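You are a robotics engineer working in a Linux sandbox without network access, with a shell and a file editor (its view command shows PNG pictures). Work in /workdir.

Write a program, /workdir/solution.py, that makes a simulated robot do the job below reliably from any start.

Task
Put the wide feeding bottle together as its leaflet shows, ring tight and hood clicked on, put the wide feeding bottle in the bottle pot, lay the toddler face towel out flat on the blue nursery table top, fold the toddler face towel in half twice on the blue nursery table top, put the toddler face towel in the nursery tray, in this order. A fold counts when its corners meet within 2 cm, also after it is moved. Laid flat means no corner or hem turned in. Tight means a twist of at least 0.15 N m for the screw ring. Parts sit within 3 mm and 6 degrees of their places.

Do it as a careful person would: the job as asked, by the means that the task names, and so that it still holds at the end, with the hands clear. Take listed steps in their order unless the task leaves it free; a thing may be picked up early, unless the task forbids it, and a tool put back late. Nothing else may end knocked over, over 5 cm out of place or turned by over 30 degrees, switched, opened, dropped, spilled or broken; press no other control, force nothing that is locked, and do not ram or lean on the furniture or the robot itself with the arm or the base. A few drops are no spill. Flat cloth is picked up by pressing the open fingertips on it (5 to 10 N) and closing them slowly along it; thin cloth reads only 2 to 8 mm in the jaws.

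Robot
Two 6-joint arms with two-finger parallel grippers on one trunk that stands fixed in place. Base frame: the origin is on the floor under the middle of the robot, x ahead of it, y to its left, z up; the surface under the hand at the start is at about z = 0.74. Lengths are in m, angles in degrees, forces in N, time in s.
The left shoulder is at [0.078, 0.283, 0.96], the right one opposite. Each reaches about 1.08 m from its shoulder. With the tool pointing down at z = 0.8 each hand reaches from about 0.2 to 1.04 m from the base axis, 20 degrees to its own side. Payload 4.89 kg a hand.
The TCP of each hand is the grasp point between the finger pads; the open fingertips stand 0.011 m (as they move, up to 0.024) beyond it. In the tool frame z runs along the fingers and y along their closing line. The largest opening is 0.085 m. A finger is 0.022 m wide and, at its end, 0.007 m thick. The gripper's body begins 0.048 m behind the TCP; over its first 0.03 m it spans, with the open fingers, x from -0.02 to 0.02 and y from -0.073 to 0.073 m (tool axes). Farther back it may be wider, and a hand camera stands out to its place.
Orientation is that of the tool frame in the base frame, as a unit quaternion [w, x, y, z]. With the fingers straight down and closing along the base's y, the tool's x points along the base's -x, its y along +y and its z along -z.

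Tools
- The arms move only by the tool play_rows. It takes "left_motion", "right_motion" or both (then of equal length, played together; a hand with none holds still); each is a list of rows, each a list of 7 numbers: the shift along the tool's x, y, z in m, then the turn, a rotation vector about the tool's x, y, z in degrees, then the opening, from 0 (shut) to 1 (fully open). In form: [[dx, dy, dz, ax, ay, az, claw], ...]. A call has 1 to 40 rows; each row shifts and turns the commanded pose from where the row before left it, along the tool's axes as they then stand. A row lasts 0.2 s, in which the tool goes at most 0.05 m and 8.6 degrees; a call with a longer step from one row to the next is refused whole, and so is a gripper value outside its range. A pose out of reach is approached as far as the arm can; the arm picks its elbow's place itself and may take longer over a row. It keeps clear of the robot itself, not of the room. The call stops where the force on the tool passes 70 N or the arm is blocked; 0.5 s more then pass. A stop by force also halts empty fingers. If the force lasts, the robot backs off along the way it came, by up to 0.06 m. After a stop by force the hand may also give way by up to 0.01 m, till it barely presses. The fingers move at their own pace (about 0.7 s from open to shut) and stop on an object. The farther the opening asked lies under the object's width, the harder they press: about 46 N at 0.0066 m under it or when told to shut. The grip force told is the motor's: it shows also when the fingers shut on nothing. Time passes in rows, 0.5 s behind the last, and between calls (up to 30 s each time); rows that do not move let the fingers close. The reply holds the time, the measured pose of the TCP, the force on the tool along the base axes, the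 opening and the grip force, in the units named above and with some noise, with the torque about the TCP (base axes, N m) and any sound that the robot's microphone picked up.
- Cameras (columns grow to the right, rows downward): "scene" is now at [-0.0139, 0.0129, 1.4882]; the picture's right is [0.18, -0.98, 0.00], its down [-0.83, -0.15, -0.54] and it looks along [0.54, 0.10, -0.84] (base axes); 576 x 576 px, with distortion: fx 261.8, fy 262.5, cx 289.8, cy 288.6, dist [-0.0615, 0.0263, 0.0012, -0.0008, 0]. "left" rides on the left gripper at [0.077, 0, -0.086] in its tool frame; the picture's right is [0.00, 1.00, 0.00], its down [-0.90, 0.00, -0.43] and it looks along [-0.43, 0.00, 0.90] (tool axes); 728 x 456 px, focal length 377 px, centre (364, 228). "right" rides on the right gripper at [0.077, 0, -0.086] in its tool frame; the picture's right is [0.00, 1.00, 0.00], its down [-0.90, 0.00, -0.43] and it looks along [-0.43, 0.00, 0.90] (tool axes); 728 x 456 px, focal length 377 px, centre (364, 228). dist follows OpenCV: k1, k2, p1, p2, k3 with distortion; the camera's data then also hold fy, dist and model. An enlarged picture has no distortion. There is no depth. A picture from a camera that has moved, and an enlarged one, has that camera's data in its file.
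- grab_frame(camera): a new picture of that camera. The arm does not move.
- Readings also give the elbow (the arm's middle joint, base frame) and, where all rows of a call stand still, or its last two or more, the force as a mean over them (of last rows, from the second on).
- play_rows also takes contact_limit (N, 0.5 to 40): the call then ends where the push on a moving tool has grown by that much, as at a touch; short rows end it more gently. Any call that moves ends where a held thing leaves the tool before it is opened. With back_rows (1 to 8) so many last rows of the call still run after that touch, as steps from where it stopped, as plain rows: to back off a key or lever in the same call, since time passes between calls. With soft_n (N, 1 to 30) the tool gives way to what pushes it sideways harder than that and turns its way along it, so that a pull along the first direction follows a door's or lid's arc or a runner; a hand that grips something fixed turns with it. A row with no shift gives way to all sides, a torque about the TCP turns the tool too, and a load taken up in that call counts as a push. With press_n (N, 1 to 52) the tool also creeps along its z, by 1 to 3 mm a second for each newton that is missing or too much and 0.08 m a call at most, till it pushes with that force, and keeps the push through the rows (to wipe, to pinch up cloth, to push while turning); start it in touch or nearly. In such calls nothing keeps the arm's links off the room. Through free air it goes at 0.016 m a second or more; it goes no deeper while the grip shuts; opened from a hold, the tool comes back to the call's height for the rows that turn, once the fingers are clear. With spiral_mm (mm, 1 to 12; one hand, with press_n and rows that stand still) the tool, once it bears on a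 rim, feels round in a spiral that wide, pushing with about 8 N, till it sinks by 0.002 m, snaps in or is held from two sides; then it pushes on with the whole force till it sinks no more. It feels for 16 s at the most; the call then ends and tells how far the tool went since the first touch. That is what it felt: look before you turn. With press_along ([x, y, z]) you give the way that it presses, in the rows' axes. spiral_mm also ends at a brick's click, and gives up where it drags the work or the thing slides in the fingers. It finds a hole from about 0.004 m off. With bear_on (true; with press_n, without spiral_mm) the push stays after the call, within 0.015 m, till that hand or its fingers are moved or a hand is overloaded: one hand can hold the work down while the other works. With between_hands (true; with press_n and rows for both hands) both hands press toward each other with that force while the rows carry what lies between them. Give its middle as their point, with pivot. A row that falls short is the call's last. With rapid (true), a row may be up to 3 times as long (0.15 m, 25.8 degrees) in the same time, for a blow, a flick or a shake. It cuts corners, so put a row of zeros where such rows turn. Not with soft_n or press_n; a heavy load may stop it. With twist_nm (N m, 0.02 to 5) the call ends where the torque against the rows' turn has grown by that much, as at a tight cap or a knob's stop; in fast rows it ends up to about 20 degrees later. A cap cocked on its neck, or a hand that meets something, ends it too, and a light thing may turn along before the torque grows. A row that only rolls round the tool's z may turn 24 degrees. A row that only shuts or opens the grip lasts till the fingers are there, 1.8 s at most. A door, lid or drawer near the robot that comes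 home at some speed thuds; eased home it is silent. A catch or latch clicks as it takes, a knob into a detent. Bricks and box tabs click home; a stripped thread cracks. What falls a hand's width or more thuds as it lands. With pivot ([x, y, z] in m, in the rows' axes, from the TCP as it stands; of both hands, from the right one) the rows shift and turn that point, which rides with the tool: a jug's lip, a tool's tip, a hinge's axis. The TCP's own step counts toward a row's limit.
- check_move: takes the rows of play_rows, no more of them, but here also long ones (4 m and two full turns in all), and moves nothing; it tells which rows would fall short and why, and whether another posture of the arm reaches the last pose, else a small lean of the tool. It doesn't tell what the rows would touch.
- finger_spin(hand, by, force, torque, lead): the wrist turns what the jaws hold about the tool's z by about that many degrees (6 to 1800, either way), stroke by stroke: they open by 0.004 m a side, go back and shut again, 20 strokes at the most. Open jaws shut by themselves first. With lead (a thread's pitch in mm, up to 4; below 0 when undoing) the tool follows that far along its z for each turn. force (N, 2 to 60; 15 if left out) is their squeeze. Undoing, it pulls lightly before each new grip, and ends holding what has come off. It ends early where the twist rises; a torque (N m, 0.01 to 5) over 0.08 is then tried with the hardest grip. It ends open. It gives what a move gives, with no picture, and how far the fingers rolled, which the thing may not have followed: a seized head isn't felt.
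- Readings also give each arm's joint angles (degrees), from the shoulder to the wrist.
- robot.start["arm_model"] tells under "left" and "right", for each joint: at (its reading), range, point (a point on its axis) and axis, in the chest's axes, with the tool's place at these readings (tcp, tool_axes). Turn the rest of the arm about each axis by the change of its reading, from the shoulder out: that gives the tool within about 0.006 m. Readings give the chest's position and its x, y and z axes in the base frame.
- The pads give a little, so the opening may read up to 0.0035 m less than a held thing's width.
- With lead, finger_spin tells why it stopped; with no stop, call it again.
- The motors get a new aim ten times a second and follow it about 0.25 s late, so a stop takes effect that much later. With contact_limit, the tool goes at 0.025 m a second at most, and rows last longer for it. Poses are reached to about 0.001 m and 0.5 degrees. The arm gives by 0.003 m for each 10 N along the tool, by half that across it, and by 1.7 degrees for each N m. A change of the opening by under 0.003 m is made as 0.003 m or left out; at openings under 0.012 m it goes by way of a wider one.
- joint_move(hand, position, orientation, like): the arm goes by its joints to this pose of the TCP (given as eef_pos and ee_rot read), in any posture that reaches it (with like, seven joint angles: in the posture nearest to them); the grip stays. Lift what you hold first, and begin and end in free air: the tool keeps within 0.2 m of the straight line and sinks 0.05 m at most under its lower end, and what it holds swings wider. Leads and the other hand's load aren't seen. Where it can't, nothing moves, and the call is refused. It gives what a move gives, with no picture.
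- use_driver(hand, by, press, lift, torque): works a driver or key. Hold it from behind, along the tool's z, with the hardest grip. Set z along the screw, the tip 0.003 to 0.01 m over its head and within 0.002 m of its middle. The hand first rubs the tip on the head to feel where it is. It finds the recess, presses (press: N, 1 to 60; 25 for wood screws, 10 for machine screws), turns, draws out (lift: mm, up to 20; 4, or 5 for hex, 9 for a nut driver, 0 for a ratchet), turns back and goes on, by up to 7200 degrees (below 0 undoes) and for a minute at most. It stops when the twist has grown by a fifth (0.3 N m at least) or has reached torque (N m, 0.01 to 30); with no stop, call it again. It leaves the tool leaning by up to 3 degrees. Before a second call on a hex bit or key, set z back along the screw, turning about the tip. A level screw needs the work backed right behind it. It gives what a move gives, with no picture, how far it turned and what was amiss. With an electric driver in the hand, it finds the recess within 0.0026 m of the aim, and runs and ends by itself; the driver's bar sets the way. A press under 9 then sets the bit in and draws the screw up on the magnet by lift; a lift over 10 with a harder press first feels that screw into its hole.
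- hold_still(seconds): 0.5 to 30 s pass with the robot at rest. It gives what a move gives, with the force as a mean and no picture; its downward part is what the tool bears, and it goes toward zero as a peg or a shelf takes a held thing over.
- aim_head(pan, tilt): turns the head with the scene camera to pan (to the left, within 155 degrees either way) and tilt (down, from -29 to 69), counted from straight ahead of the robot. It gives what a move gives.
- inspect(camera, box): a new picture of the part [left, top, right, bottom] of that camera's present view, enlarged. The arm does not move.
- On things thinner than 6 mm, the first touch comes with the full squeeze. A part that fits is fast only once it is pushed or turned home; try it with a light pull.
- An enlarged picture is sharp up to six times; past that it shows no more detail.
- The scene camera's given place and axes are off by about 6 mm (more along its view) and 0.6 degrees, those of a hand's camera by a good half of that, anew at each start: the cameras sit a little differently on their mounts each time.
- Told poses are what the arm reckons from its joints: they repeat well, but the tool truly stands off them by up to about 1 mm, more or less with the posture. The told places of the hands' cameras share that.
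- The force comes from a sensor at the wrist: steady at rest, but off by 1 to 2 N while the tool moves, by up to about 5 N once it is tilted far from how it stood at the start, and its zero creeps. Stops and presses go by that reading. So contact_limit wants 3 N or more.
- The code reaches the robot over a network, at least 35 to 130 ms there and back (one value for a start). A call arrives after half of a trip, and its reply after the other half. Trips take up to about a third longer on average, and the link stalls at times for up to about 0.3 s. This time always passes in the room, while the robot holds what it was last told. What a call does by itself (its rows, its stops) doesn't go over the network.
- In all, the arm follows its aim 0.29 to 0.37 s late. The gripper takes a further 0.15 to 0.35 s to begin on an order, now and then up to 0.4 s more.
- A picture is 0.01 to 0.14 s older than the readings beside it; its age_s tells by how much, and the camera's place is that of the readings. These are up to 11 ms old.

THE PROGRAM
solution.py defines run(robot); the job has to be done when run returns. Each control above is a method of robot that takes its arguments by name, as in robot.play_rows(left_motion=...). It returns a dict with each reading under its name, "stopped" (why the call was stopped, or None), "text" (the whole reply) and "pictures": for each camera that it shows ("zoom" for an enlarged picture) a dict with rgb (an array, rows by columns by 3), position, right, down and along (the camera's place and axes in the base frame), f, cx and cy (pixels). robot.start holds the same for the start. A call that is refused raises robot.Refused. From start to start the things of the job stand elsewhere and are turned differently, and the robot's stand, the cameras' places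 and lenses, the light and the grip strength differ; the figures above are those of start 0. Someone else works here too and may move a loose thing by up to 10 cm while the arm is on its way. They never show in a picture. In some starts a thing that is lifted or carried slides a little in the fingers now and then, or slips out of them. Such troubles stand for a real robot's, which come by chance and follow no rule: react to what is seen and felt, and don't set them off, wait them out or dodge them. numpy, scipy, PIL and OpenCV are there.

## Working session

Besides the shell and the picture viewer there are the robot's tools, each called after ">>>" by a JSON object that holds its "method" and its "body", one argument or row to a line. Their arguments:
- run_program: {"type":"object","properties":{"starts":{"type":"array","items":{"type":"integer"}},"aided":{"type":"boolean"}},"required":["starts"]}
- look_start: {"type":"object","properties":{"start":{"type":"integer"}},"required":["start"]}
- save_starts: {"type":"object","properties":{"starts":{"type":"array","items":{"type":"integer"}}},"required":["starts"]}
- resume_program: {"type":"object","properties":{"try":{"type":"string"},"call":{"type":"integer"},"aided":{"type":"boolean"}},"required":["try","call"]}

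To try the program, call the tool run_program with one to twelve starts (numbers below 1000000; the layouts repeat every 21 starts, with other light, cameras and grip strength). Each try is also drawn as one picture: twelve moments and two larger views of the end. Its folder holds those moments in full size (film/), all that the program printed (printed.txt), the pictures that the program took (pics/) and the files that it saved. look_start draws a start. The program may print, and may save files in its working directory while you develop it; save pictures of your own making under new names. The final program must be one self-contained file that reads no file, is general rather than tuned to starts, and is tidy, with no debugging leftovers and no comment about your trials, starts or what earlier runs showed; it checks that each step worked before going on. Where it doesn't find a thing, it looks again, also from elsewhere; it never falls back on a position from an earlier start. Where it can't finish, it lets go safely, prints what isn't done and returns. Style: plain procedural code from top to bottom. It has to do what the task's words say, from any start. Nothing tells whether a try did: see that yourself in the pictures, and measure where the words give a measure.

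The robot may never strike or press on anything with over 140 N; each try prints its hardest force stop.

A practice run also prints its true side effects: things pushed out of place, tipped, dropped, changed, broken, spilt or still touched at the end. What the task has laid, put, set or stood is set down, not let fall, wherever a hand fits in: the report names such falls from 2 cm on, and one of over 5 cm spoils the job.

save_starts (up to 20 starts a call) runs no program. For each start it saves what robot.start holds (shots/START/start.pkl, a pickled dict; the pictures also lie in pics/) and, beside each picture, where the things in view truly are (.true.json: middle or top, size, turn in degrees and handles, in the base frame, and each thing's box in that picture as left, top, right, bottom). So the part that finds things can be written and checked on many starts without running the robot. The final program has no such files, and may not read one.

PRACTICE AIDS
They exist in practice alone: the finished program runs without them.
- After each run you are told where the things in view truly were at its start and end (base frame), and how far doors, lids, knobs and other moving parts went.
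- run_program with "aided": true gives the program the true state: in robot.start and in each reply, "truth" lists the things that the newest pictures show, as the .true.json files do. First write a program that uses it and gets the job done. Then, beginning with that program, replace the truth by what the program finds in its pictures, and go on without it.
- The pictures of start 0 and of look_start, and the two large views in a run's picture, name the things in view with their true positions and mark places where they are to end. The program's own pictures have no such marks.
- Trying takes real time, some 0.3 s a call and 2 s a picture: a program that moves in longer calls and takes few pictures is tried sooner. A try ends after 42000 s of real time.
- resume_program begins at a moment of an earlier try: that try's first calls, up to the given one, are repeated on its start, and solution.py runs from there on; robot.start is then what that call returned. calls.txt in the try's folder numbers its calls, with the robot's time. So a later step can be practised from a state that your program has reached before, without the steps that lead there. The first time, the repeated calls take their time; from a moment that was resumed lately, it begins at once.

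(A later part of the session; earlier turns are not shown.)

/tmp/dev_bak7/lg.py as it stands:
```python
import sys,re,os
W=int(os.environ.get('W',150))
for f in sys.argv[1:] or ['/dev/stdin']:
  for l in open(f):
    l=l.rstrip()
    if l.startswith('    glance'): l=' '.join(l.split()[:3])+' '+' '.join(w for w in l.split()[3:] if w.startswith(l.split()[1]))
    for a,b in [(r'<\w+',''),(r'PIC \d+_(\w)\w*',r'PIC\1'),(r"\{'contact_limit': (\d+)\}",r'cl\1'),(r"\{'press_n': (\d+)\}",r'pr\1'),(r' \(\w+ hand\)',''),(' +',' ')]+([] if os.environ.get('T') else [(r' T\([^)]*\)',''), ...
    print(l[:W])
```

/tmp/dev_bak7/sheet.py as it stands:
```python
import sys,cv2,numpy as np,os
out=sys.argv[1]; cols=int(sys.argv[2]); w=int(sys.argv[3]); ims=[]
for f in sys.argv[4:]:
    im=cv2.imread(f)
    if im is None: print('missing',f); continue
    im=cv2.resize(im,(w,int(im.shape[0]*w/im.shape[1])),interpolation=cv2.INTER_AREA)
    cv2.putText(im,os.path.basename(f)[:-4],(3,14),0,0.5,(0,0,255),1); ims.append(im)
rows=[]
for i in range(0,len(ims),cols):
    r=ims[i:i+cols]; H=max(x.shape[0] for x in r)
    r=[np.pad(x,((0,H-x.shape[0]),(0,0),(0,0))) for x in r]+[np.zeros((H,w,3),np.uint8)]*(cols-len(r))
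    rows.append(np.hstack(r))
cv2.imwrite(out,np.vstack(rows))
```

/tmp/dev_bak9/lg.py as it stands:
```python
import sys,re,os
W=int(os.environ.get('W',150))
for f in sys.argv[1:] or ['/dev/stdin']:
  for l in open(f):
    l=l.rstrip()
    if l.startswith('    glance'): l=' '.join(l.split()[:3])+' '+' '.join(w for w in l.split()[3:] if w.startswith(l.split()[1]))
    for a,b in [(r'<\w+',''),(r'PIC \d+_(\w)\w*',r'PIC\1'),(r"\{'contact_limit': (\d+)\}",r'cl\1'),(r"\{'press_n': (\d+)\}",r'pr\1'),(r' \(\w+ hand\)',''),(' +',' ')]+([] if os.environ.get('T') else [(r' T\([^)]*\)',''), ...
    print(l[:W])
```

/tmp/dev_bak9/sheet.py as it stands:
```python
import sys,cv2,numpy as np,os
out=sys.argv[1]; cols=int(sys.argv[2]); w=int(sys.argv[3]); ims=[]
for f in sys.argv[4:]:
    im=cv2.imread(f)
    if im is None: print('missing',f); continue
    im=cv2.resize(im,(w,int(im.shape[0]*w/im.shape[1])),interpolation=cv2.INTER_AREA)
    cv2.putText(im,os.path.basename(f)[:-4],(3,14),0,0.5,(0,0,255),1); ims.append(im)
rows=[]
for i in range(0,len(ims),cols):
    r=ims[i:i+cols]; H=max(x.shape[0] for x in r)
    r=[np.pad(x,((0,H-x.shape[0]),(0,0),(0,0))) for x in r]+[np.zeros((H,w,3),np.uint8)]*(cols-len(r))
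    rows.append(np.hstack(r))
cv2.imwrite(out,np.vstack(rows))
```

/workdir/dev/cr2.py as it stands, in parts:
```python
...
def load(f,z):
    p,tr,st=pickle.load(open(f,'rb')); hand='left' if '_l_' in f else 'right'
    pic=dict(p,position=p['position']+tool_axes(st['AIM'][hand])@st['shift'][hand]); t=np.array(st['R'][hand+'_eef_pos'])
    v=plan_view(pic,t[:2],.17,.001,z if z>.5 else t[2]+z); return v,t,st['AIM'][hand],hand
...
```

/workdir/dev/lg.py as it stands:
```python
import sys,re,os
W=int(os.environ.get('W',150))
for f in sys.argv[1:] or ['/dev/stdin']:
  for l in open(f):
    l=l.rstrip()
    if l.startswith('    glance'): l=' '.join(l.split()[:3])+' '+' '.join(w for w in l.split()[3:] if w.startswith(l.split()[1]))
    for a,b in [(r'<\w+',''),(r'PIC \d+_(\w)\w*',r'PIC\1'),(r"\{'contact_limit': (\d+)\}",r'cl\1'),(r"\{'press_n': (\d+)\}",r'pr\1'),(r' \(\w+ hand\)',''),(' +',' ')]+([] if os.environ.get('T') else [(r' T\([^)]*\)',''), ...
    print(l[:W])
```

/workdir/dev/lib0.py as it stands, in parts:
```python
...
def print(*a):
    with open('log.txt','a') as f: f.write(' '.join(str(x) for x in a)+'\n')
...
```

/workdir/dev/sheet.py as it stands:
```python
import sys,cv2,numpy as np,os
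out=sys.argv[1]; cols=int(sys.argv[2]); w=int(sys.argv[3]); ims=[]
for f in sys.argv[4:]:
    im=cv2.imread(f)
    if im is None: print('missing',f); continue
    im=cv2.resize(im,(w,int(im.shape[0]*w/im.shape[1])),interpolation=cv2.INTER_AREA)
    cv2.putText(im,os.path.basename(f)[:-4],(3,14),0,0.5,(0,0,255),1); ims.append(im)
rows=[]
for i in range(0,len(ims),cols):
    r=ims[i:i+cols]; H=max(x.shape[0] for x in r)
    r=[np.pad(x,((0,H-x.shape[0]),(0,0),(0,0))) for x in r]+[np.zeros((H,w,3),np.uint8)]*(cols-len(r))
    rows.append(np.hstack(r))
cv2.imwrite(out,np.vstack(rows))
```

```bash
cd /workdir; python3 dev/sheet.py /tmp/a.png 2 700 runs/025_start0/0{39,41,43,46,47}_*.jpg runs/025_start0/030_*.jpg; W=190 python3 dev/lg.py runs/025_start0/log.txt | sed -E 's/ (bottle|sleeve|vent|teat|ring|hood|pot)\([^)]*\)//g' | grep -v -E "^#[0-9]+ PIC.$|survey|hover|park" | sed -n '/CLEARED/,/#47/p'
```

```text
CLEARED
 look_at_towel area 0.0222 (448,477|117) (472,452|144) (585,405|86) (620,430|83) (625,488|152) (636,519|139) (636,566|97) (498,569|133) (465,567|106)
 box_of 182.6,170.5 fill 0.71
 look_at_towel area 0.0203 (428,457|120) (451,434|149) (560,389|88) (592,411|73) (597,467|155) (608,497|141) (610,541|95) (477,545|135) (445,544|109)
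#31 77s pinch_middle:1195 L(525.4,466.6,784.6) o65.6 F4 cl5 row 16: touch
#32 78s pinch:1135 L(525.4,466.5,784.7) o65.6 F3.7
#33 80s pinch:1139 L(525.1,466.7,782.9) o65.6 F6.4 pr7
#34 86s pinch:1144 L(525.1,465.9,785.8) o11.2 F8.2 pr7
#35 87s pinch:1145 L(524.4,467,797.9) o10.0 F-0.1
#36 88s take_diagonal:1282 R(450.1,-519.5,1059.8) o85.2 F-0.2
#37 93s take_diagonal:1284 L(578.7,69.3,1430.5) o9.6 F0.1
#38 96s look:1252 R(474,-63.7,1119.6) o85.2 F1
#39 PICr towel (679,-20,1358) (616,-15,1297) (634,16,1451) (625,132,1289) open 0.17
 lowest_tip (579,71,1261)
#40 98s look:1252 R(414.3,25.9,1305.1) o85.2 F0.3
#41 PICr towel (680,-21,1360) (616,-14,1297) (634,17,1451) (626,131,1289) open 0.17
#42 100s look:1252 R(473.6,-63.3,1305.7) o85.2 F0.9
#43 PICr towel (680,-20,1359) (616,-14,1297) (634,17,1451) (624,133,1289) open 0.17
 lowest_tip (519,-0,1297)
#44 103s take_lowest_tip:1261 R(518,0.9,1296.1) o0.0 F0.6
#45 106s take_lowest_tip:1265 R(444.1,-93.9,1296.7) o85.2 F0.5
#46 PICs towel (677,-20,1357) (614,-14,1297) (634,16,1451) (624,130,1288) open 0.17
#47 PICr towel (680,-18,1358) (618,-13,1297) (634,17,1451) (625,134,1290) open 0.17
```

View /tmp/a.png

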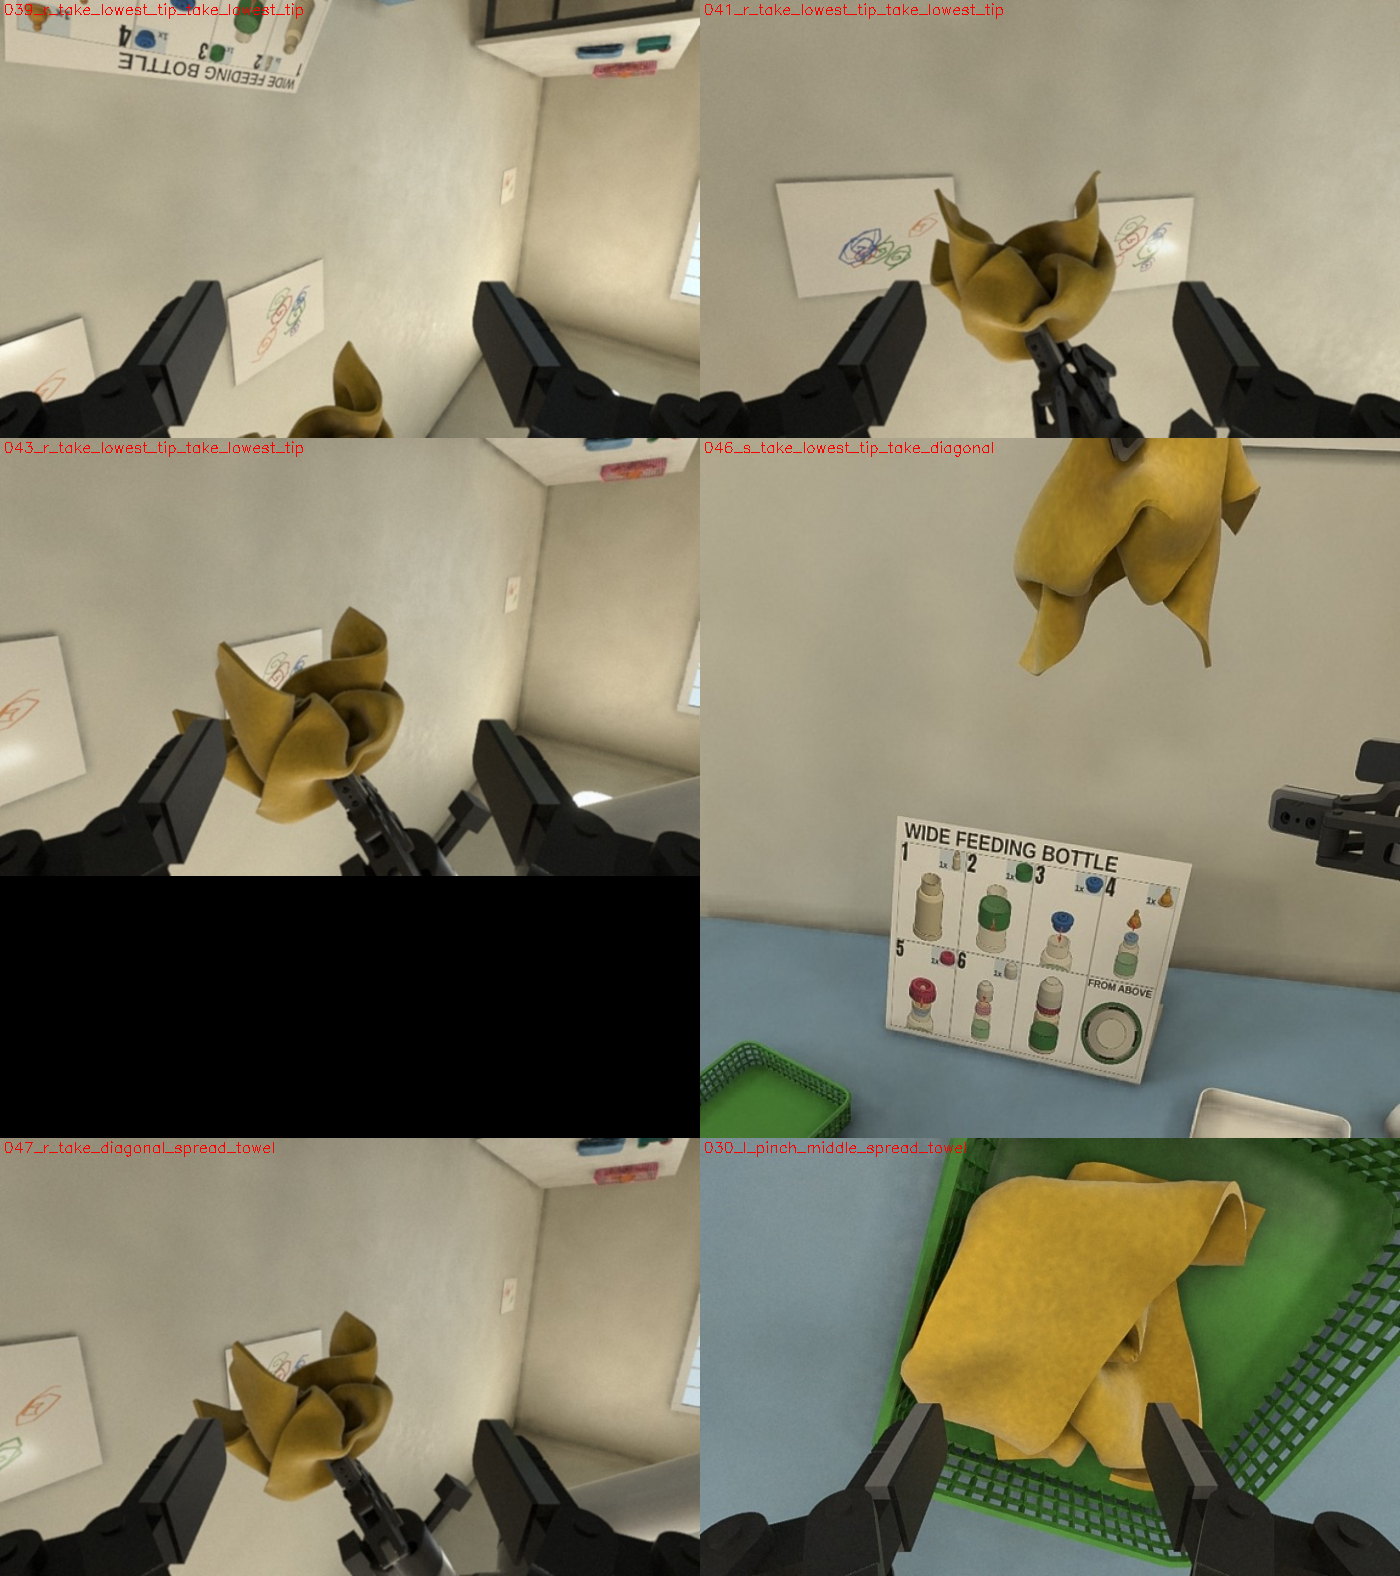

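```bash
cd /workdir; W=170 python3 dev/lg.py runs/025_start7/log.txt | sed -E 's/ (bottle|sleeve|vent|teat|ring|hood|pot)\([^)]*\)//g' | grep -v -E "^#[0-9]+ PIC.$|survey|hover|park|pinch:" | sed -n '/CLEARED/,/Traceback/p'; ls runs/025_start3/1[12]*.jpg;  python3 dev/sheet.py /tmp/a.png 2 700 runs/025_start3/12[4-9]_*.jpg
```

```text
CLEARED
 look_at_towel area 0.0211 (578,370|119) (579,349|43) (609,325|129) (631,254|118) (675,236|74) (724,283|87) (733,338|123) (753,410|97) (607,422|142) (582,414|137) (559,39
 box_of 182.2,201.4 fill 0.57
 look_at_towel area 0.0193 (534,375|90) (553,355|130) (552,337|43) (583,313|139) (604,243|120) (647,226|71) (694,272|86) (701,323|127) (718,360|129) (721,393|93) (582,404
#32 78s pinch_middle:1195 L(649.6,312.8,781.1) o65.5 F4 cl5
#37 89s take_diagonal:1282 R(449.7,-520.9,1059.7) o84.7 F-0.4
#38 93s take_diagonal:1284 L(579.9,69.9,1430.6) o10.9 F0.2
#39 96s look:1252 R(474.2,-65.7,1119.7) o84.7 F0
#40 PICr towel (671,90,1342) (678,-1,1348) (622,14,1437) (644,91,1314) open 0.19
 lowest_tip (571,77,1264)
#41 98s look:1252 R(414.6,24.3,1308.7) o84.7 F0.3
#42 PICr towel (669,91,1341) (678,-2,1348) (622,14,1437) (642,94,1313) open 0.19
#43 99s look:1252 R(474.1,-65.3,1308.5) o84.7 F0.2
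#44 PICr towel (671,89,1342) (678,-3,1348) (622,14,1436) (642,90,1313) open 0.19
 lowest_tip (586,108,1303)
#45 107s take_lowest_tip:1261 R(585.7,106.4,1302.3) o5.9 F0.2
#46 PICs towel (667,88,1339) (678,-5,1349) (623,14,1436) (650,80,1320) open 0.18
#48 110s change_hands:1274 L(562.8,-44.2,1322.7) o10.9 F29.8 R(581.3,-75.1,1418.3) o5.9 F-27.3
#49 113s change_hands:1275 L(558.9,-37.1,1334.8) o84.7 F2.4
 change_hands length 0.133
#50 114s look:1252 L(480,50.6,1096.8) o84.7 F3.1
#51 PICl towel (591,-79,1241) (572,43,1122) (540,-31,1189) (592,-78,1342) open 0.22
 lowest_tip (641,-23,1219)
#52 116s look:1252 L(416.1,-25.8,1263.7) o84.7 F2.9
#53 PICl towel (607,-84,1240) (585,-7,1113) (564,-66,1187) (596,-74,1339) open 0.17
#54 118s look:1252 L(476.1,64.3,1263.4) o84.7 F3.6
#55 PICl towel (587,-96,1245) (576,30,1118) (557,-51,1187) (590,-82,1344) open 0.19
 lowest_tip (635,-24,1150)
#56 125s take_lowest_tip:1261 L(634.8,-24.4,1150.2) o5.3 F2.9
#57 PICs towel (597,-87,1243) (637,-22,1117) (586,-81,1189) (594,-74,1340) open 0.12
#59 128s change_hands:1274 L(580.9,70,1428.7) o5.3 F0 R(562.6,49,1169.8) o5.6 F0.5
#60 131s change_hands:1275 R(474.8,-64.8,1169.8) o85.1 F-0.4
 change_hands length 0.289
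#61 132s look:1252 R(475,-65.3,1120.9) o85.1 F0.3
#62 PICr towel (595,91,1267) (566,92,1409) (586,60,1148) (546,19,1082) open 0.16
 lowest_tip (578,71,1111)
#63 134s look:1252 R(416,26.5,1155.7) o85.1 F0.2
#64 PICr towel (584,91,1270) (566,92,1409) (584,50,1148) (543,2,1084) open 0.17
#65 135s look:1252 R(475.7,-63.1,1155.8) o85.1 F-0.5
#66 PICr towel (583,85,1268) (566,92,1409) (583,48,1148) (555,12,1083) open 0.16
 lowest_tip (546,13,1102)
#67 141s take_lowest_tip:1261 R(546.4,13.2,1101.6) o2.4 F-0.2
#68 PICs towel (587,83,1267) (566,92,1409) (593,55,1148) (589,41,1087) open 0.14
#69 PICr towel (584,81,1267) (566,92,1409) (594,55,1148) (589,41,1087) open 0.14
#70 144s change_hands:1274 L(563.8,-50.5,1128.5) o5.3 F2.9 R(580,-70.7,1429.2) o2.4 F-0.7
#71 146s change_hands:1275 L(476.2,63.6,1129.6) o85.1 F2.3
 change_hands length 0.334
#72 148s look:1252 L(475.3,64.2,1120.7) o85.1 F2.8
#73 PICl towel (676,-74,1110) (541,-35,1044) (654,-103,1298) (601,-63,1381) open 0.16
 lowest_tip (578,-72,1060)
#74 149s look:1252 L(416.5,-25.7,1105.5) o85.1 F3.5
#75 PICl towel (666,-58,1106) (511,-20,1049) (637,-46,1289) (601,-63,1382) open 0.15
#76 151s look:1252 L(475.8,63.8,1105.6) o85.1 F2.9
#77 PICl towel (676,-77,1111) (525,-31,1046) (634,-64,1286) (602,-64,1382) open 0.16
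 lowest_tip (525,-10,1069)
#78 156s take_lowest_tip:1261 L(525.3,-10,1069.3) o4.6 F3.5
#79 PICs towel (655,-19,1104) (531,-16,1049) (640,-66,1290) (599,-62,1380) open 0.14
 take_diagonal => True
#81 160s draw_taut:1313 L(606.5,142.3,1170.9) o3.8 F-0.6 R(605.3,-206.9,1169.2) o2.1 F-0.3
#82 164s draw_taut:1315 L(605.8,186.7,1171.4) o3.8 F-0.6 R(605,-251.2,1169.9) o2.1 F-0.4 cl3 row 12: touch
 draw_taut 0.438
#83 PICs towel (590,52,1005) (606,207,1161) (589,-85,1027) (590,-246,1115) open 0.18
 towel_place at (605,-32) yaw 0 run 100
#84 171s draw_out:1324 L(673.2,183.8,821) o3.8 F-0.3 R(673.2,-246.6,819.6) o2.1 F0
#85 PICs towel (558,57,743) (674,204,811) (560,-84,743) (655,-243,767) open 0.36
 hem_shows (558,-83|91) 0.124
#86 174s let_go:1152 R(673.5,-246.5,924.9) o65.1 F-0.7
#89 PICr towel (542,92,743) (674,204,811) (557,-59,743) (739,-173,749) open 0.49
 corner_below d(0.1,23.1) 90
#95 PICs towel (542,92,743) (674,204,811) (592,-84,761) (737,-174,750) open 0.46
 pinch_corners => True
#97 189s lay_flat:1356 L(638.5,136.4,1089.7) o3.8 F-0.6 R(605.3,-112,1089.6) o3.8 F-0.6
#98 191s draw_taut:1313 L(605.4,92.6,1170.1) o3.8 F-0.7 R(604.6,-157.5,1169.5) o3.8 F-0.5
#99 193s draw_taut:1315 L(605.5,118.9,1170.6) o3.8 F-0.4 R(605.4,-184,1169.6) o3.8 F-0.9 cl3 row 9: touch
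 draw_taut 0.303
#100 PICs towel (557,86,973) (606,139,1160) (604,-201,1152) (586,-179,929) open 0.11
 towel_place at (605,-32) yaw 0 run 100
#101 201s draw_out:1324 L(707.5,118,780.4) o3.8 F-1 R(708.2,-179.6,779.2) o3.8 F-0.1
#102 PICs towel (537,162,743) (705,138,771) (701,-197,763) (484,-172,751) open 0.8
#105 204s let_go:1152 L(722.8,118.2,925.4) o50.4 F-0.4 R(723.4,-180.1,924.1) o49.7 F-0.1
#107 PICs towel (536,161,743) (795,124,746) (742,-201,757) (484,-172,751) open 0.99
 look_at_towel area 0.0882 (484,-171|99) (750,-203|80) (795,122|85) (536,159|89)
 box_of 277.8,337 fill 0.94
FLAT
 corner_below d(-3.2,2.7) 89
 corner_below d(-6.6,7.5) 94
 outermost (793,125.1) way(-99.1,13.2)
 outermost (744,-201.2) way(-99.1,13.2)
Traceback (most recent call last):
runs/025_start3/111_l_corner_below_fold_lengthwise.jpg
runs/025_start3/112_r_corner_below_fold_lengthwise.jpg
runs/025_start3/117_s_pinch_fold_lengthwise.jpg
runs/025_start3/118_l_shot_pinch.jpg
runs/025_start3/119_r_shot_pinch.jpg
runs/025_start3/121_l_corner_below_swing_over.jpg
runs/025_start3/122_r_corner_below_swing_over.jpg
runs/025_start3/124_l_fold_gauge_swing_over.jpg
runs/025_start3/125_r_fold_gauge_swing_over.jpg
runs/025_start3/127_s_let_go_fold_lengthwise.jpg
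runs/025_start3/128_l_shot_let_go.jpg
runs/025_start3/129_r_shot_let_go.jpg
```

View /tmp/a.png

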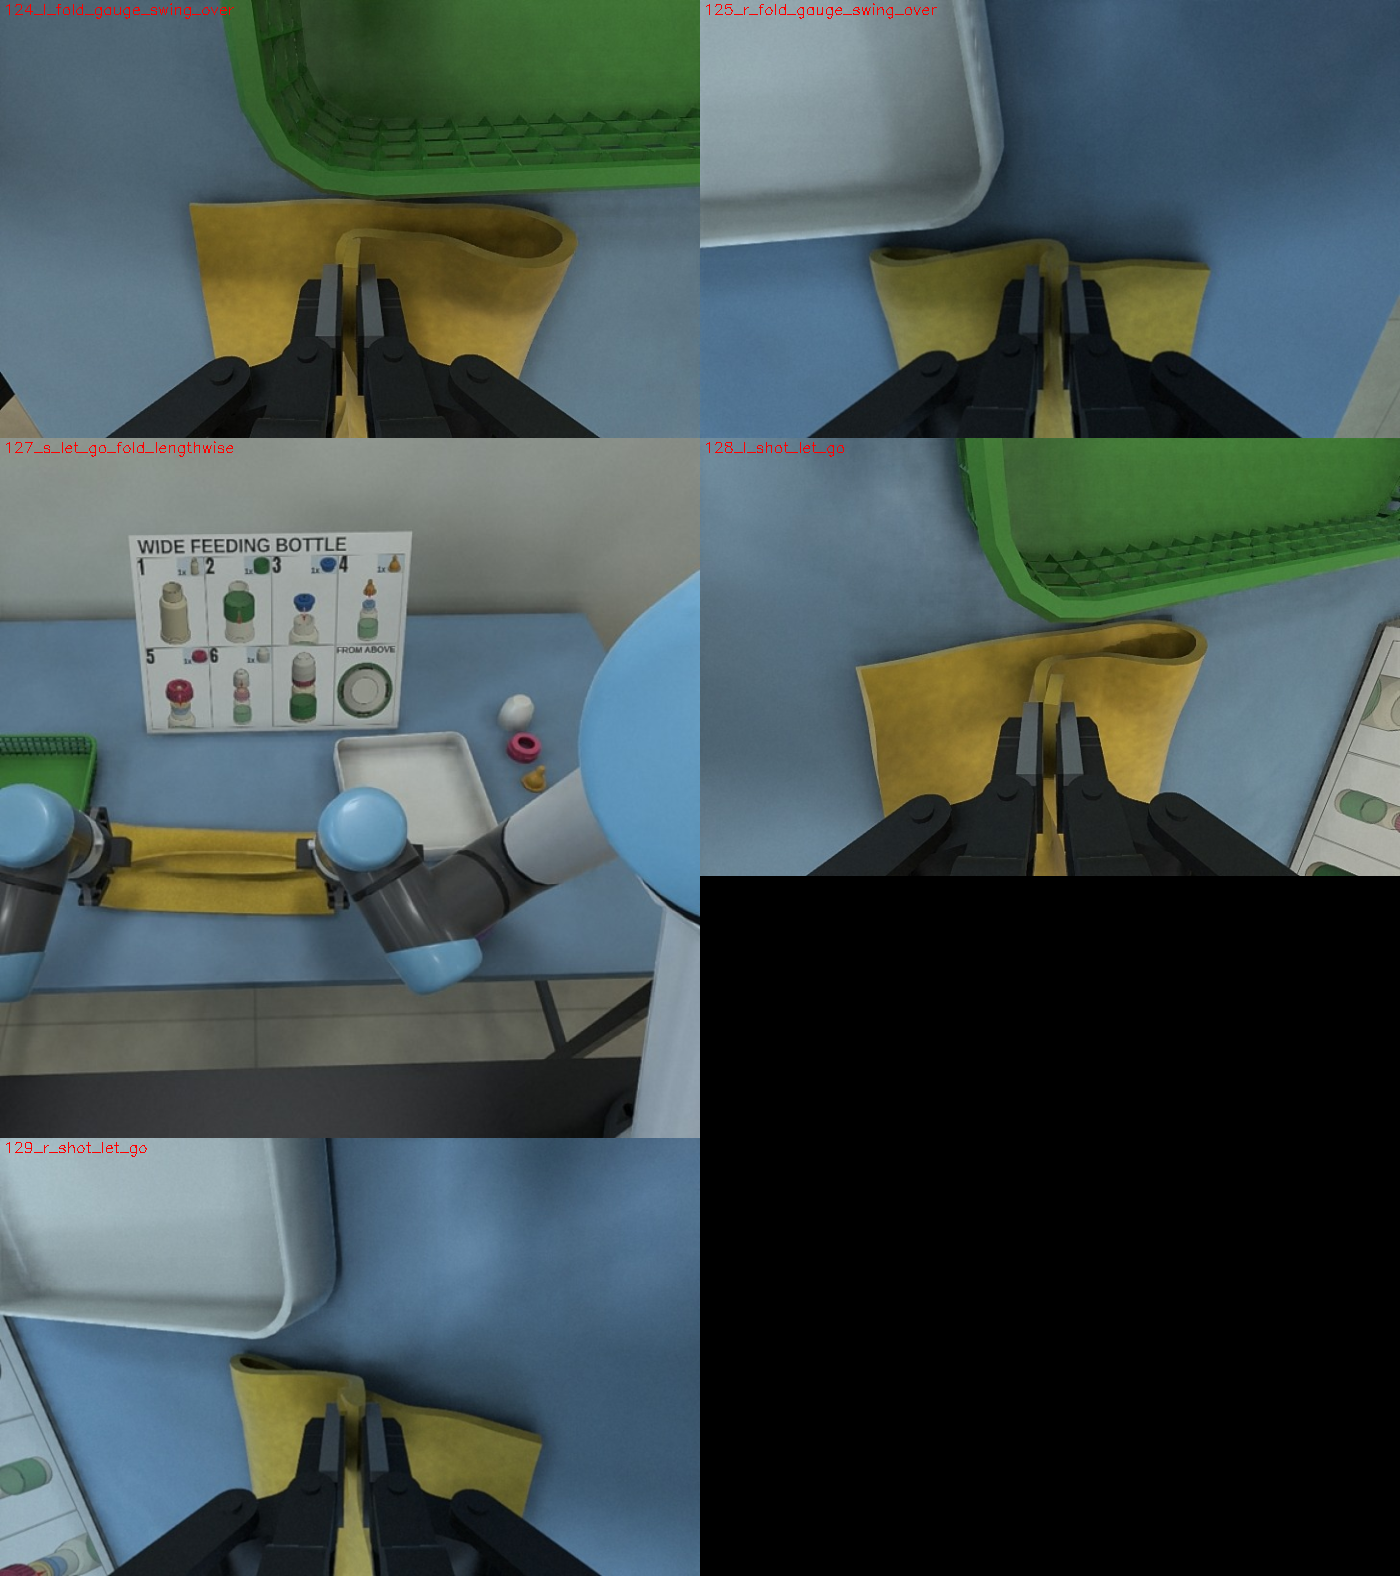

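```bash
cd /workdir; W=200 python3 dev/lg.py runs/025_start3/log.txt | sed -E 's/ (bottle|sleeve|vent|teat|ring|hood|pot)\([^)]*\)//g' | grep -v -E "^#[0-9]+ PIC.$|survey|hover|park" | sed -n '/FLAT/,$p'; python3 - <<'E'
import pickle,glob
for f in sorted(glob.glob('/workdir/runs/025_start3/1[0-3]*.pkl'))[-16:]:
    p,t,s=pickle.load(open(f,'rb'))
    for x in t or []:
        if 'own_corners' in x: print(f[-40:],x['own_corners'], {k:v for k,v in x.items() if k not in('own_corners','box','name')} if f.endswith('fold_lengthwise.pkl') and '127' in f else '')
E
```

```text
FLAT
 corner_below d(-4.8,-8.2) 91
 corner_below d(-7.7,1.3) 98
 outermost (645.1,215.4) way(-99.9,3.6)
 outermost (629.3,-119.8) way(-99.9,3.6)
#113 200s pinch:1135 L(632.7,197.8,772.2) o64.8 F0.4 R(617.1,-102.5,772.2) o65.2 F-0.2
#114 202s pinch:1139 L(633.1,197.9,760.9) o65.2 F5.5 R(617.4,-102.4,760.2) o65.6 F6.3 pr7
#115 204s pinch:1144 L(604,198.9,767.5) o4.4 F7.9 R(588.3,-100.7,767.2) o5.6 F9.4 pr7
#116 206s pinch:1145 L(602.7,198.8,779.5) o4.4 F-0.1 R(587.8,-100.8,778.4) o5.6 F-0.1
#117 PICs towel (589,-113,764) (379,-109,745) (389,227,748) (603,216,771) open 0.88
#120 209s follow:1426 L(496.3,200.3,831.1) o4.4 F0.6 R(481.7,-105.3,830.2) o5.6 F-0.4
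#121 PICl towel (483,-118,816) (373,-109,745) (390,227,748) (497,218,822) open 0.57
 corner_below d(8.1,-8) 95
 corner_below d(7.1,1.1) 95
 outermost (384.9,223.5) way(-99.9,3.6)
 outermost (372.1,-110) way(-99.9,3.6)
#123 211s follow:1426 L(444.4,194.5,778.4) o4.4 F2.2 R(431.3,-110.2,779.4) o5.6 F1.2
#124 PICl towel (433,-123,765) (369,-110,745) (391,226,747) (445,212,770) open 0.52
 fold_gauge l front,back,side 55,84,25 d 139
 fold_gauge r front,back,side 62,63,3 d 124
#126 213s fold_lengthwise:1475 L(436.6,194.7,783.2) o4.0 F0.8 R(423.4,-110.1,783.5) o5.6 F0.2
#127 PICs towel (430,-123,772) (370,-110,745) (392,225,748) (441,212,775) open 0.52
#130 216s let_go:1152 L(417,195.8,924.8) o75.2 F0 R(404.1,-109,924.7) o74.8 F-0.1
 fold_lengthwise => False
#132 PICs towel (377,-120,750) (369,-110,745) (391,224,747) (396,209,753) open 0.52
END wall 1865
ir/runs/025_start3/104_r_shot_let_go.pkl [[0.594, -0.117, 0.758], [0.367, -0.106, 0.745], [0.38, 0.229, 0.748], [0.597, 0.218, 0.761]] 
rt3/107_s_look_at_towel_spread_towel.pkl [[0.63, -0.118, 0.749], [0.367, -0.106, 0.745], [0.381, 0.229, 0.748], [0.645, 0.216, 0.75]] 
rt3/108_s_look_at_towel_spread_towel.pkl [[0.63, -0.118, 0.749], [0.367, -0.106, 0.745], [0.381, 0.229, 0.748], [0.645, 0.216, 0.75]] 
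3/111_l_corner_below_fold_lengthwise.pkl [[0.63, -0.118, 0.749], [0.367, -0.106, 0.745], [0.381, 0.229, 0.748], [0.645, 0.216, 0.75]] 
3/112_r_corner_below_fold_lengthwise.pkl [[0.63, -0.118, 0.749], [0.367, -0.106, 0.745], [0.381, 0.229, 0.748], [0.645, 0.216, 0.75]] 
5_start3/117_s_pinch_fold_lengthwise.pkl [[0.589, -0.113, 0.764], [0.379, -0.109, 0.745], [0.389, 0.227, 0.748], [0.603, 0.216, 0.771]] 
dir/runs/025_start3/118_l_shot_pinch.pkl [[0.589, -0.113, 0.764], [0.379, -0.109, 0.745], [0.389, 0.227, 0.748], [0.603, 0.216, 0.771]] 
dir/runs/025_start3/119_r_shot_pinch.pkl [[0.589, -0.113, 0.764], [0.379, -0.109, 0.745], [0.389, 0.227, 0.748], [0.603, 0.216, 0.771]] 
start3/121_l_corner_below_swing_over.pkl [[0.483, -0.118, 0.816], [0.373, -0.109, 0.745], [0.39, 0.227, 0.748], [0.497, 0.218, 0.822]] 
start3/122_r_corner_below_swing_over.pkl [[0.483, -0.118, 0.816], [0.373, -0.109, 0.745], [0.39, 0.227, 0.748], [0.497, 0.218, 0.822]] 
5_start3/124_l_fold_gauge_swing_over.pkl [[0.433, -0.123, 0.765], [0.369, -0.11, 0.745], [0.391, 0.226, 0.747], [0.445, 0.212, 0.77]] 
5_start3/125_r_fold_gauge_swing_over.pkl [[0.432, -0.123, 0.765], [0.369, -0.11, 0.745], [0.391, 0.226, 0.747], [0.445, 0.212, 0.77]] 
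_start3/127_s_let_go_fold_lengthwise.pkl [[0.43, -0.123, 0.772], [0.37, -0.11, 0.745], [0.392, 0.225, 0.748], [0.441, 0.212, 0.775]] {'centre': [0.45, 0.048, 0.75], 'corners': [[0.517, 0.212, 0.759], [0.392, 0.225, 0.748], [0.37, -0.11, 0.745], [0.499, -0.122, 0.743]], 'top_z': 0.785, 'lies_open': 0.52}
ir/runs/025_start3/128_l_shot_let_go.pkl [[0.43, -0.123, 0.772], [0.37, -0.11, 0.745], [0.392, 0.225, 0.748], [0.441, 0.212, 0.775]] 
ir/runs/025_start3/129_r_shot_let_go.pkl [[0.43, -0.123, 0.772], [0.37, -0.11, 0.745], [0.392, 0.225, 0.748], [0.441, 0.212, 0.775]] 
dir/runs/025_start3/132_s_experiment.pkl [[0.377, -0.12, 0.75], [0.369, -0.11, 0.745], [0.391, 0.224, 0.747], [0.396, 0.209, 0.753]] 
```

```bash
cd /workdir; cat dev/cr2.py | head -60; cat dev/fl.py; for d in runs/02[0-5]*; do n=$(ls $d | grep -c -E "pinch_fold.*pkl"); echo -n "$d:$n "; done; ls runs/024_start21 | grep -E "fold|swing" | grep pkl
```

```text
import sys,pickle,glob,numpy as np,cv2
exec(open('/workdir/solution.py').read().split('# ================= dev')[0])
num=lambda g:int(g.split('/')[-1].split('_')[0])
def load(f,z):
    p,tr,st=pickle.load(open(f,'rb')); hand='left' if '_l_' in f else 'right'
    pic=dict(p,position=p['position']+tool_axes(st['AIM'][hand])@st['shift'][hand]); t=np.array(st['R'][hand+'_eef_pos'])
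    v=plan_view(pic,t[:2],.17,.001,z if z>.5 else t[2]+z); return v,t,st['AIM'][hand],hand
def corners(d,n,after=True):
    fs=sorted(glob.glob(d+'/*_s_*.pkl'),key=num); f=[g for g in fs if num(g)>n][0] if after else [g for g in fs if num(g)<n][-1]
    return np.array([q for q in pickle.load(open(f,'rb'))[1] if 'own_corners' in q][0]['own_corners'])
for f in sorted(glob.glob('runs/02[2-4]*/*_shot_let_go.pkl')):
    d=f.rsplit('/',1)[0]; n=num(f); v,t,aim,hand=load(f,CLOTH)
    if n==53: continue
    before=corners(d,n,False); end=corners(d,n)
    g=[g for g in sorted(glob.glob(d+f'/*_{hand[0]}_shot_pinch.pkl'),key=num) if num(g)<n][-1]
    v0,t0,aim0,_=load(g,-0.021); c0=corners(d,num(g),False)
    way=heading(aim[3]+90); way*=np.sign(way@(t-t0)[:2]); out=-heading(aim[3])
    two=len(glob.glob(d+f'/{n+1:03d}_r_shot_let*')+glob.glob(d+f'/{n-1:03d}_l_shot_let*'))>0
    pts=grid(t[:2],.17,.001)[cv2.morphologyEx(v['cloth'].astype(np.uint8),cv2.MORPH_OPEN,np.ones((3,3),np.uint8))>0]
    a,o=(pts-t[:2])@way,(pts-t[:2])@out
    if two:
        mv=np.argmin(np.linalg.norm(c0[:,:2]-t0[:2],axis=1)); sy=min([k for k in range(4) if k!=mv],key=lambda k:np.linalg.norm(before[k,:2]-t[:2]))
        p0=grid(t0[:2],.17,.001)[v0['cloth']]; a0,o0=(p0-t0[:2])@way,(p0-t0[:2])@out
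        ins=np.sort(o0[np.abs(a0)<.006])[-10]
        side=np.sort(o[a>.02])[-30]; band=(o>side-.035)&(o<side-.005)
        front=np.sort(a[band])[-30]; back=np.sort(a[band])[30]
        print(d[5:],hand[0],'inset true %.0f seen %.0f final %.0f | side true %.0f seen %.0f | front true %.0f seen %.0f | d %.0f err %.0f lands %.0f staymove %.0f'%tuple(1000*np.array([(c0[mv]-t0)[:2]@out,ins,(end[mv]-t)[:2]@out,(before[sy]-t)[:2]@out,side,(before[sy]-t)[:2]@way,front,front-back,(end[mv]-end[sy])[:2]@way,(end[mv]-t)[:2]@way,(end[sy]-before[sy])[:2]@way])))
    else:
        side=np.sort(o)[-30]; band=(o>side-.05)&(o<side-.015)
        front=np.sort(a[band])[-30]; back=np.sort(a[band])[30]; k=np.argsort(end[:,2])
        print(d[5:],'B front %.0f back %.0f d %.0f'%(front*1000,back*1000,(front-back)*1000),'along',np.round(((end[k]-t)[:,:2]@way-front)*1000),'out',np.round(((end[k]-t)[:,:2]@out-side)*1000),'z',np.round(end[k,2]*1000-740))
"""fold log: only the lines that tell about folds; corner offsets in the towel's frame"""
import sys,re,subprocess,numpy as np,os
for d in sys.argv[1:]:
    out=subprocess.run(['python3','/workdir/dev/lg.py',d+'/log.txt'],capture_output=True,text=True,env=dict(os.environ,W='400')).stdout.split('\n')
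    for l in out:
        if re.search(r'hover|park|survey|look_at_towel area',l) or re.fullmatch(r'#\d+ PIC\w',l): continue
        l=re.sub(r' (bottle|sleeve|vent|teat|ring|hood|pot)\([^)]*\)','',l)
        m=re.search(r'towel ((\([^)]*\) ){4})',l)
        if m:
            c=np.array([[float(v) for v in q.split(',')] for q in re.findall(r'\(([^)]*)\)',m.group(1))])
            dd=np.linalg.norm(c[:,None,:2]-c[:,:2],axis=-1)
            if dd.max()<70: l+=f' SPREAD {dd.max():.0f}'
        print(l[:170])
runs/020_start1:0 runs/020_start11:0 runs/020_start14:0 runs/020_start16:0 runs/020_start3:0 runs/020_start4:0 runs/020_start6:0 runs/020_start8:0 runs/021_start4:0 runs/022_start4:2 runs/023_start4:2 runs/024_start21:4 runs/024_start24:4 runs/024_start29:2 runs/024_start32:2 runs/025_start0:0 runs/025_start13:0 runs/025_start3:1 runs/025_start7:0 299_l_corner_below_fold_lengthwise.pkl
300_r_corner_below_fold_lengthwise.pkl
306_s_pinch_fold_lengthwise.pkl
310_l_corner_below_swing_over.pkl
311_r_corner_below_swing_over.pkl
313_s_let_go_swing_over.pkl
318_s_look_at_towel_folded_box.pkl
319_s_look_at_towel_folded_box.pkl
322_l_corner_below_fold_across.pkl
329_s_pinch_fold_across.pkl
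333_s_look_at_towel_folded_box.pkl
334_s_look_at_towel_folded_box.pkl
337_l_corner_below_fold_across.pkl
343_s_pinch_fold_across.pkl
347_s_look_at_towel_folded_box.pkl
348_s_look_at_towel_folded_box.pkl
351_l_corner_below_fold_across.pkl
358_s_pinch_fold_across.pkl
361_l_corner_below_swing_over.pkl
363_s_let_go_swing_over.pkl
367_s_look_at_towel_folded_box.pkl
368_s_look_at_towel_folded_box.pkl
376_s_pinch_grip_folded.pkl
382_s_look_at_towel_folded_box.pkl
383_s_look_at_towel_folded_box.pkl
```

```bash
cd /workdir; cat > dev/cr3.py <<'E'
import sys,pickle,glob,numpy as np
num=lambda g:int(g.split('/')[-1].split('_')[0])
def ld(f):
    p,tr,st=pickle.load(open(f,'rb')); c=[q for q in tr if 'own_corners' in q]
    return (np.array(c[0]['own_corners']) if c else None),st
for f in sorted(sum([glob.glob(d+'/*_s_pinch_fold_length*.pkl') for d in sys.argv[1:]],[])):
    d=f.rsplit('/',1)[0]; n=num(f); fs=sorted(glob.glob(d+'/*_s_*.pkl'),key=num)
    flat=ld([g for g in fs if num(g)<n][-1])[0]; pin,sp=ld(f)
    later=[g for g in fs if num(g)>n]
    if len(later)<2 or 'let_go' not in later[0]: continue
    rel,sr=ld(later[0]); end=ld(later[1])[0]
    for h in('left','right'):
        t0=np.array(sp['R'][h+'_eef_pos']); t1=np.array(sr['R'][h+'_eef_pos'])
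        mv=np.argmin(np.linalg.norm(pin[:,:2]-t0[:2],axis=1)); sy=np.argsort(np.linalg.norm(flat[:,:2]-flat[mv,:2],axis=1))[1]
        way=(flat[sy]-flat[mv])[:2]; L=np.linalg.norm(way); way/=L; out=np.array([-way[1],way[0]])*(-1 if h=='left' else 1)
        print(d[5:],n,h[0],'L %.0f nominal %.0f drag %.0f F %.0f | jaws %.1f z %.0f cornerz %.0f | lean %.0f lands %.0f  lands-F %.0f | err %.0f staymove %.0f | inset flat %.0f pin %.0f end %.0f lat err %.0f'%(
          1000*L,1000*(t0-flat[mv])[:2]@way,-1000*(pin[sy]-flat[sy])[:2]@way,1000*(L-(pin[sy]-t0)[:2]@way),1000*sp['R'][h+'_opening'],1000*t1[2]-740,1000*(pin[mv,2]-t0[2]),sr['AIM'][h][5],1000*(end[mv]-t1)[:2]@way,1000*((end[mv]-t1)[:2]@way-L+(pin[sy]-t0)[:2]@way),
          1000*(end[mv]-end[sy])[:2]@way,1000*(end[sy]-rel[sy])[:2]@way,1000*(flat[mv]-t0)[:2]@out,1000*(pin[mv]-t0)[:2]@out,1000*(end[mv]-t1)[:2]@out,1000*(end[mv]-end[sy])[:2]@out))
E
python3 dev/cr3.py runs/02[2-5]*; python3 dev/cr2.py 2>&1 | tail -20
```

```text
022_start4 10 l L 261 nominal 41 drag 8 F 49 | jaws 4.4 z 39 cornerz -21 | lean 0 lands 47  lands-F -2 | err -3 staymove 0 | inset flat 19 pin 16 end 17 lat err -10
022_start4 10 r L 261 nominal 43 drag 14 F 57 | jaws 5.6 z 38 cornerz -5 | lean 0 lands 48  lands-F -9 | err -7 staymove 0 | inset flat 22 pin 14 end 20 lat err 9
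023_start4 10 l L 261 nominal 38 drag 9 F 47 | jaws 4.4 z 39 cornerz -17 | lean 0 lands 37  lands-F -11 | err -3 staymove -1 | inset flat 19 pin 15 end 17 lat err -11
023_start4 10 r L 261 nominal 39 drag 10 F 50 | jaws 4.4 z 38 cornerz -2 | lean 0 lands 47  lands-F -3 | err -3 staymove 1 | inset flat 18 pin 10 end 10 lat err 7
024_start21 306 l L 259 nominal 43 drag 10 F 53 | jaws 4.9 z 39 cornerz -17 | lean 0 lands 51  lands-F -2 | err 12 staymove 0 | inset flat 17 pin 13 end 15 lat err -12
024_start21 306 r L 260 nominal 40 drag 7 F 47 | jaws 4.2 z 40 cornerz -22 | lean 0 lands 42  lands-F -5 | err 2 staymove -0 | inset flat 17 pin 17 end 10 lat err 7
024_start24 458 l L 257 nominal 39 drag 3 F 42 | jaws 3.6 z 39 cornerz -8 | lean 0 lands 20  lands-F -23 | err -8 staymove -1 | inset flat 19 pin 7 end 7 lat err -21
024_start24 458 r L 255 nominal 41 drag -3 F 38 | jaws 3.6 z 40 cornerz -10 | lean 0 lands 19  lands-F -20 | err -16 staymove -1 | inset flat 16 pin 11 end 21 lat err 16
024_start24 690 l L 268 nominal 18 drag 1 F 19 | jaws 4.4 z 39 cornerz -19 | lean 0 lands -16  lands-F -35 | err -263 staymove 1 | inset flat 44 pin 1 end -43 lat err -10
024_start24 690 r L 268 nominal 16 drag 3 F 19 | jaws 3.9 z 39 cornerz -23 | lean 0 lands -15  lands-F -34 | err -263 staymove 0 | inset flat 41 pin 1 end -33 lat err 10
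024_start29 311 l L 260 nominal 39 drag 8 F 47 | jaws 4.4 z 39 cornerz -3 | lean 0 lands 51  lands-F 4 | err 18 staymove 0 | inset flat 16 pin 8 end 5 lat err -24
024_start29 311 r L 259 nominal 41 drag 14 F 55 | jaws 3.9 z 38 cornerz -5 | lean 0 lands 36  lands-F -19 | err -6 staymove 1 | inset flat 16 pin 8 end 20 lat err 13
024_start32 278 l L 264 nominal 19 drag -3 F 17 | jaws 3.9 z 38 cornerz -8 | lean 0 lands -13  lands-F -29 | err -263 staymove -0 | inset flat -42 pin 0 end -44 lat err -31
024_start32 278 r L 264 nominal 14 drag 4 F 18 | jaws 4.8 z 40 cornerz -9 | lean 0 lands -17  lands-F -35 | err -263 staymove -2 | inset flat -40 pin -1 end -17 lat err 31
025_start3 117 l L 264 nominal 41 drag 8 F 49 | jaws 4.4 z 43 cornerz -8 | lean 25 lands 41  lands-F -8 | err -6 staymove 1 | inset flat 19 pin 17 end 12 lat err -15
025_start3 117 r L 263 nominal 43 drag 12 F 55 | jaws 5.6 z 44 cornerz -14 | lean -25 lands 46  lands-F -9 | err -8 staymove 1 | inset flat 15 pin 12 end 12 lat err 10
Traceback (most recent call last):
  File "/workdir/dev/cr2.py", line 24, in <module>
    ins=np.sort(o0[np.abs(a0)<.006])[-10]
        ~~~~~~~~~~~~~~~~~~~~~~~~~~~~^^^^^
IndexError: index -10 is out of bounds for axis 0 with size 0
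```

```bash
cd /workdir; ls runs/02[2-5]*/*corner_below_fold_across.jpg runs/02[2-5]*/*shot_experiment.jpg runs/02[2-5]*/*_[lr]_*grip_folded.jpg 2>/dev/null; python3 dev/sheet.py /tmp/a.png 3 480 runs/024_start21/{322,361}*.jpg runs/024_start29/*corner_below_fold_across.jpg runs/024_start21/{368,383}*.jpg runs/024_start29/*folded_box.jpg
```

```text
runs/022_start4/026_l_corner_below_fold_across.jpg
runs/023_start4/026_l_corner_below_fold_across.jpg
runs/024_start21/322_l_corner_below_fold_across.jpg
runs/024_start21/337_l_corner_below_fold_across.jpg
runs/024_start21/351_l_corner_below_fold_across.jpg
runs/024_start24/474_l_corner_below_fold_across.jpg
runs/024_start24/706_l_corner_below_fold_across.jpg
runs/024_start29/327_l_corner_below_fold_across.jpg
runs/024_start32/294_l_corner_below_fold_across.jpg
```

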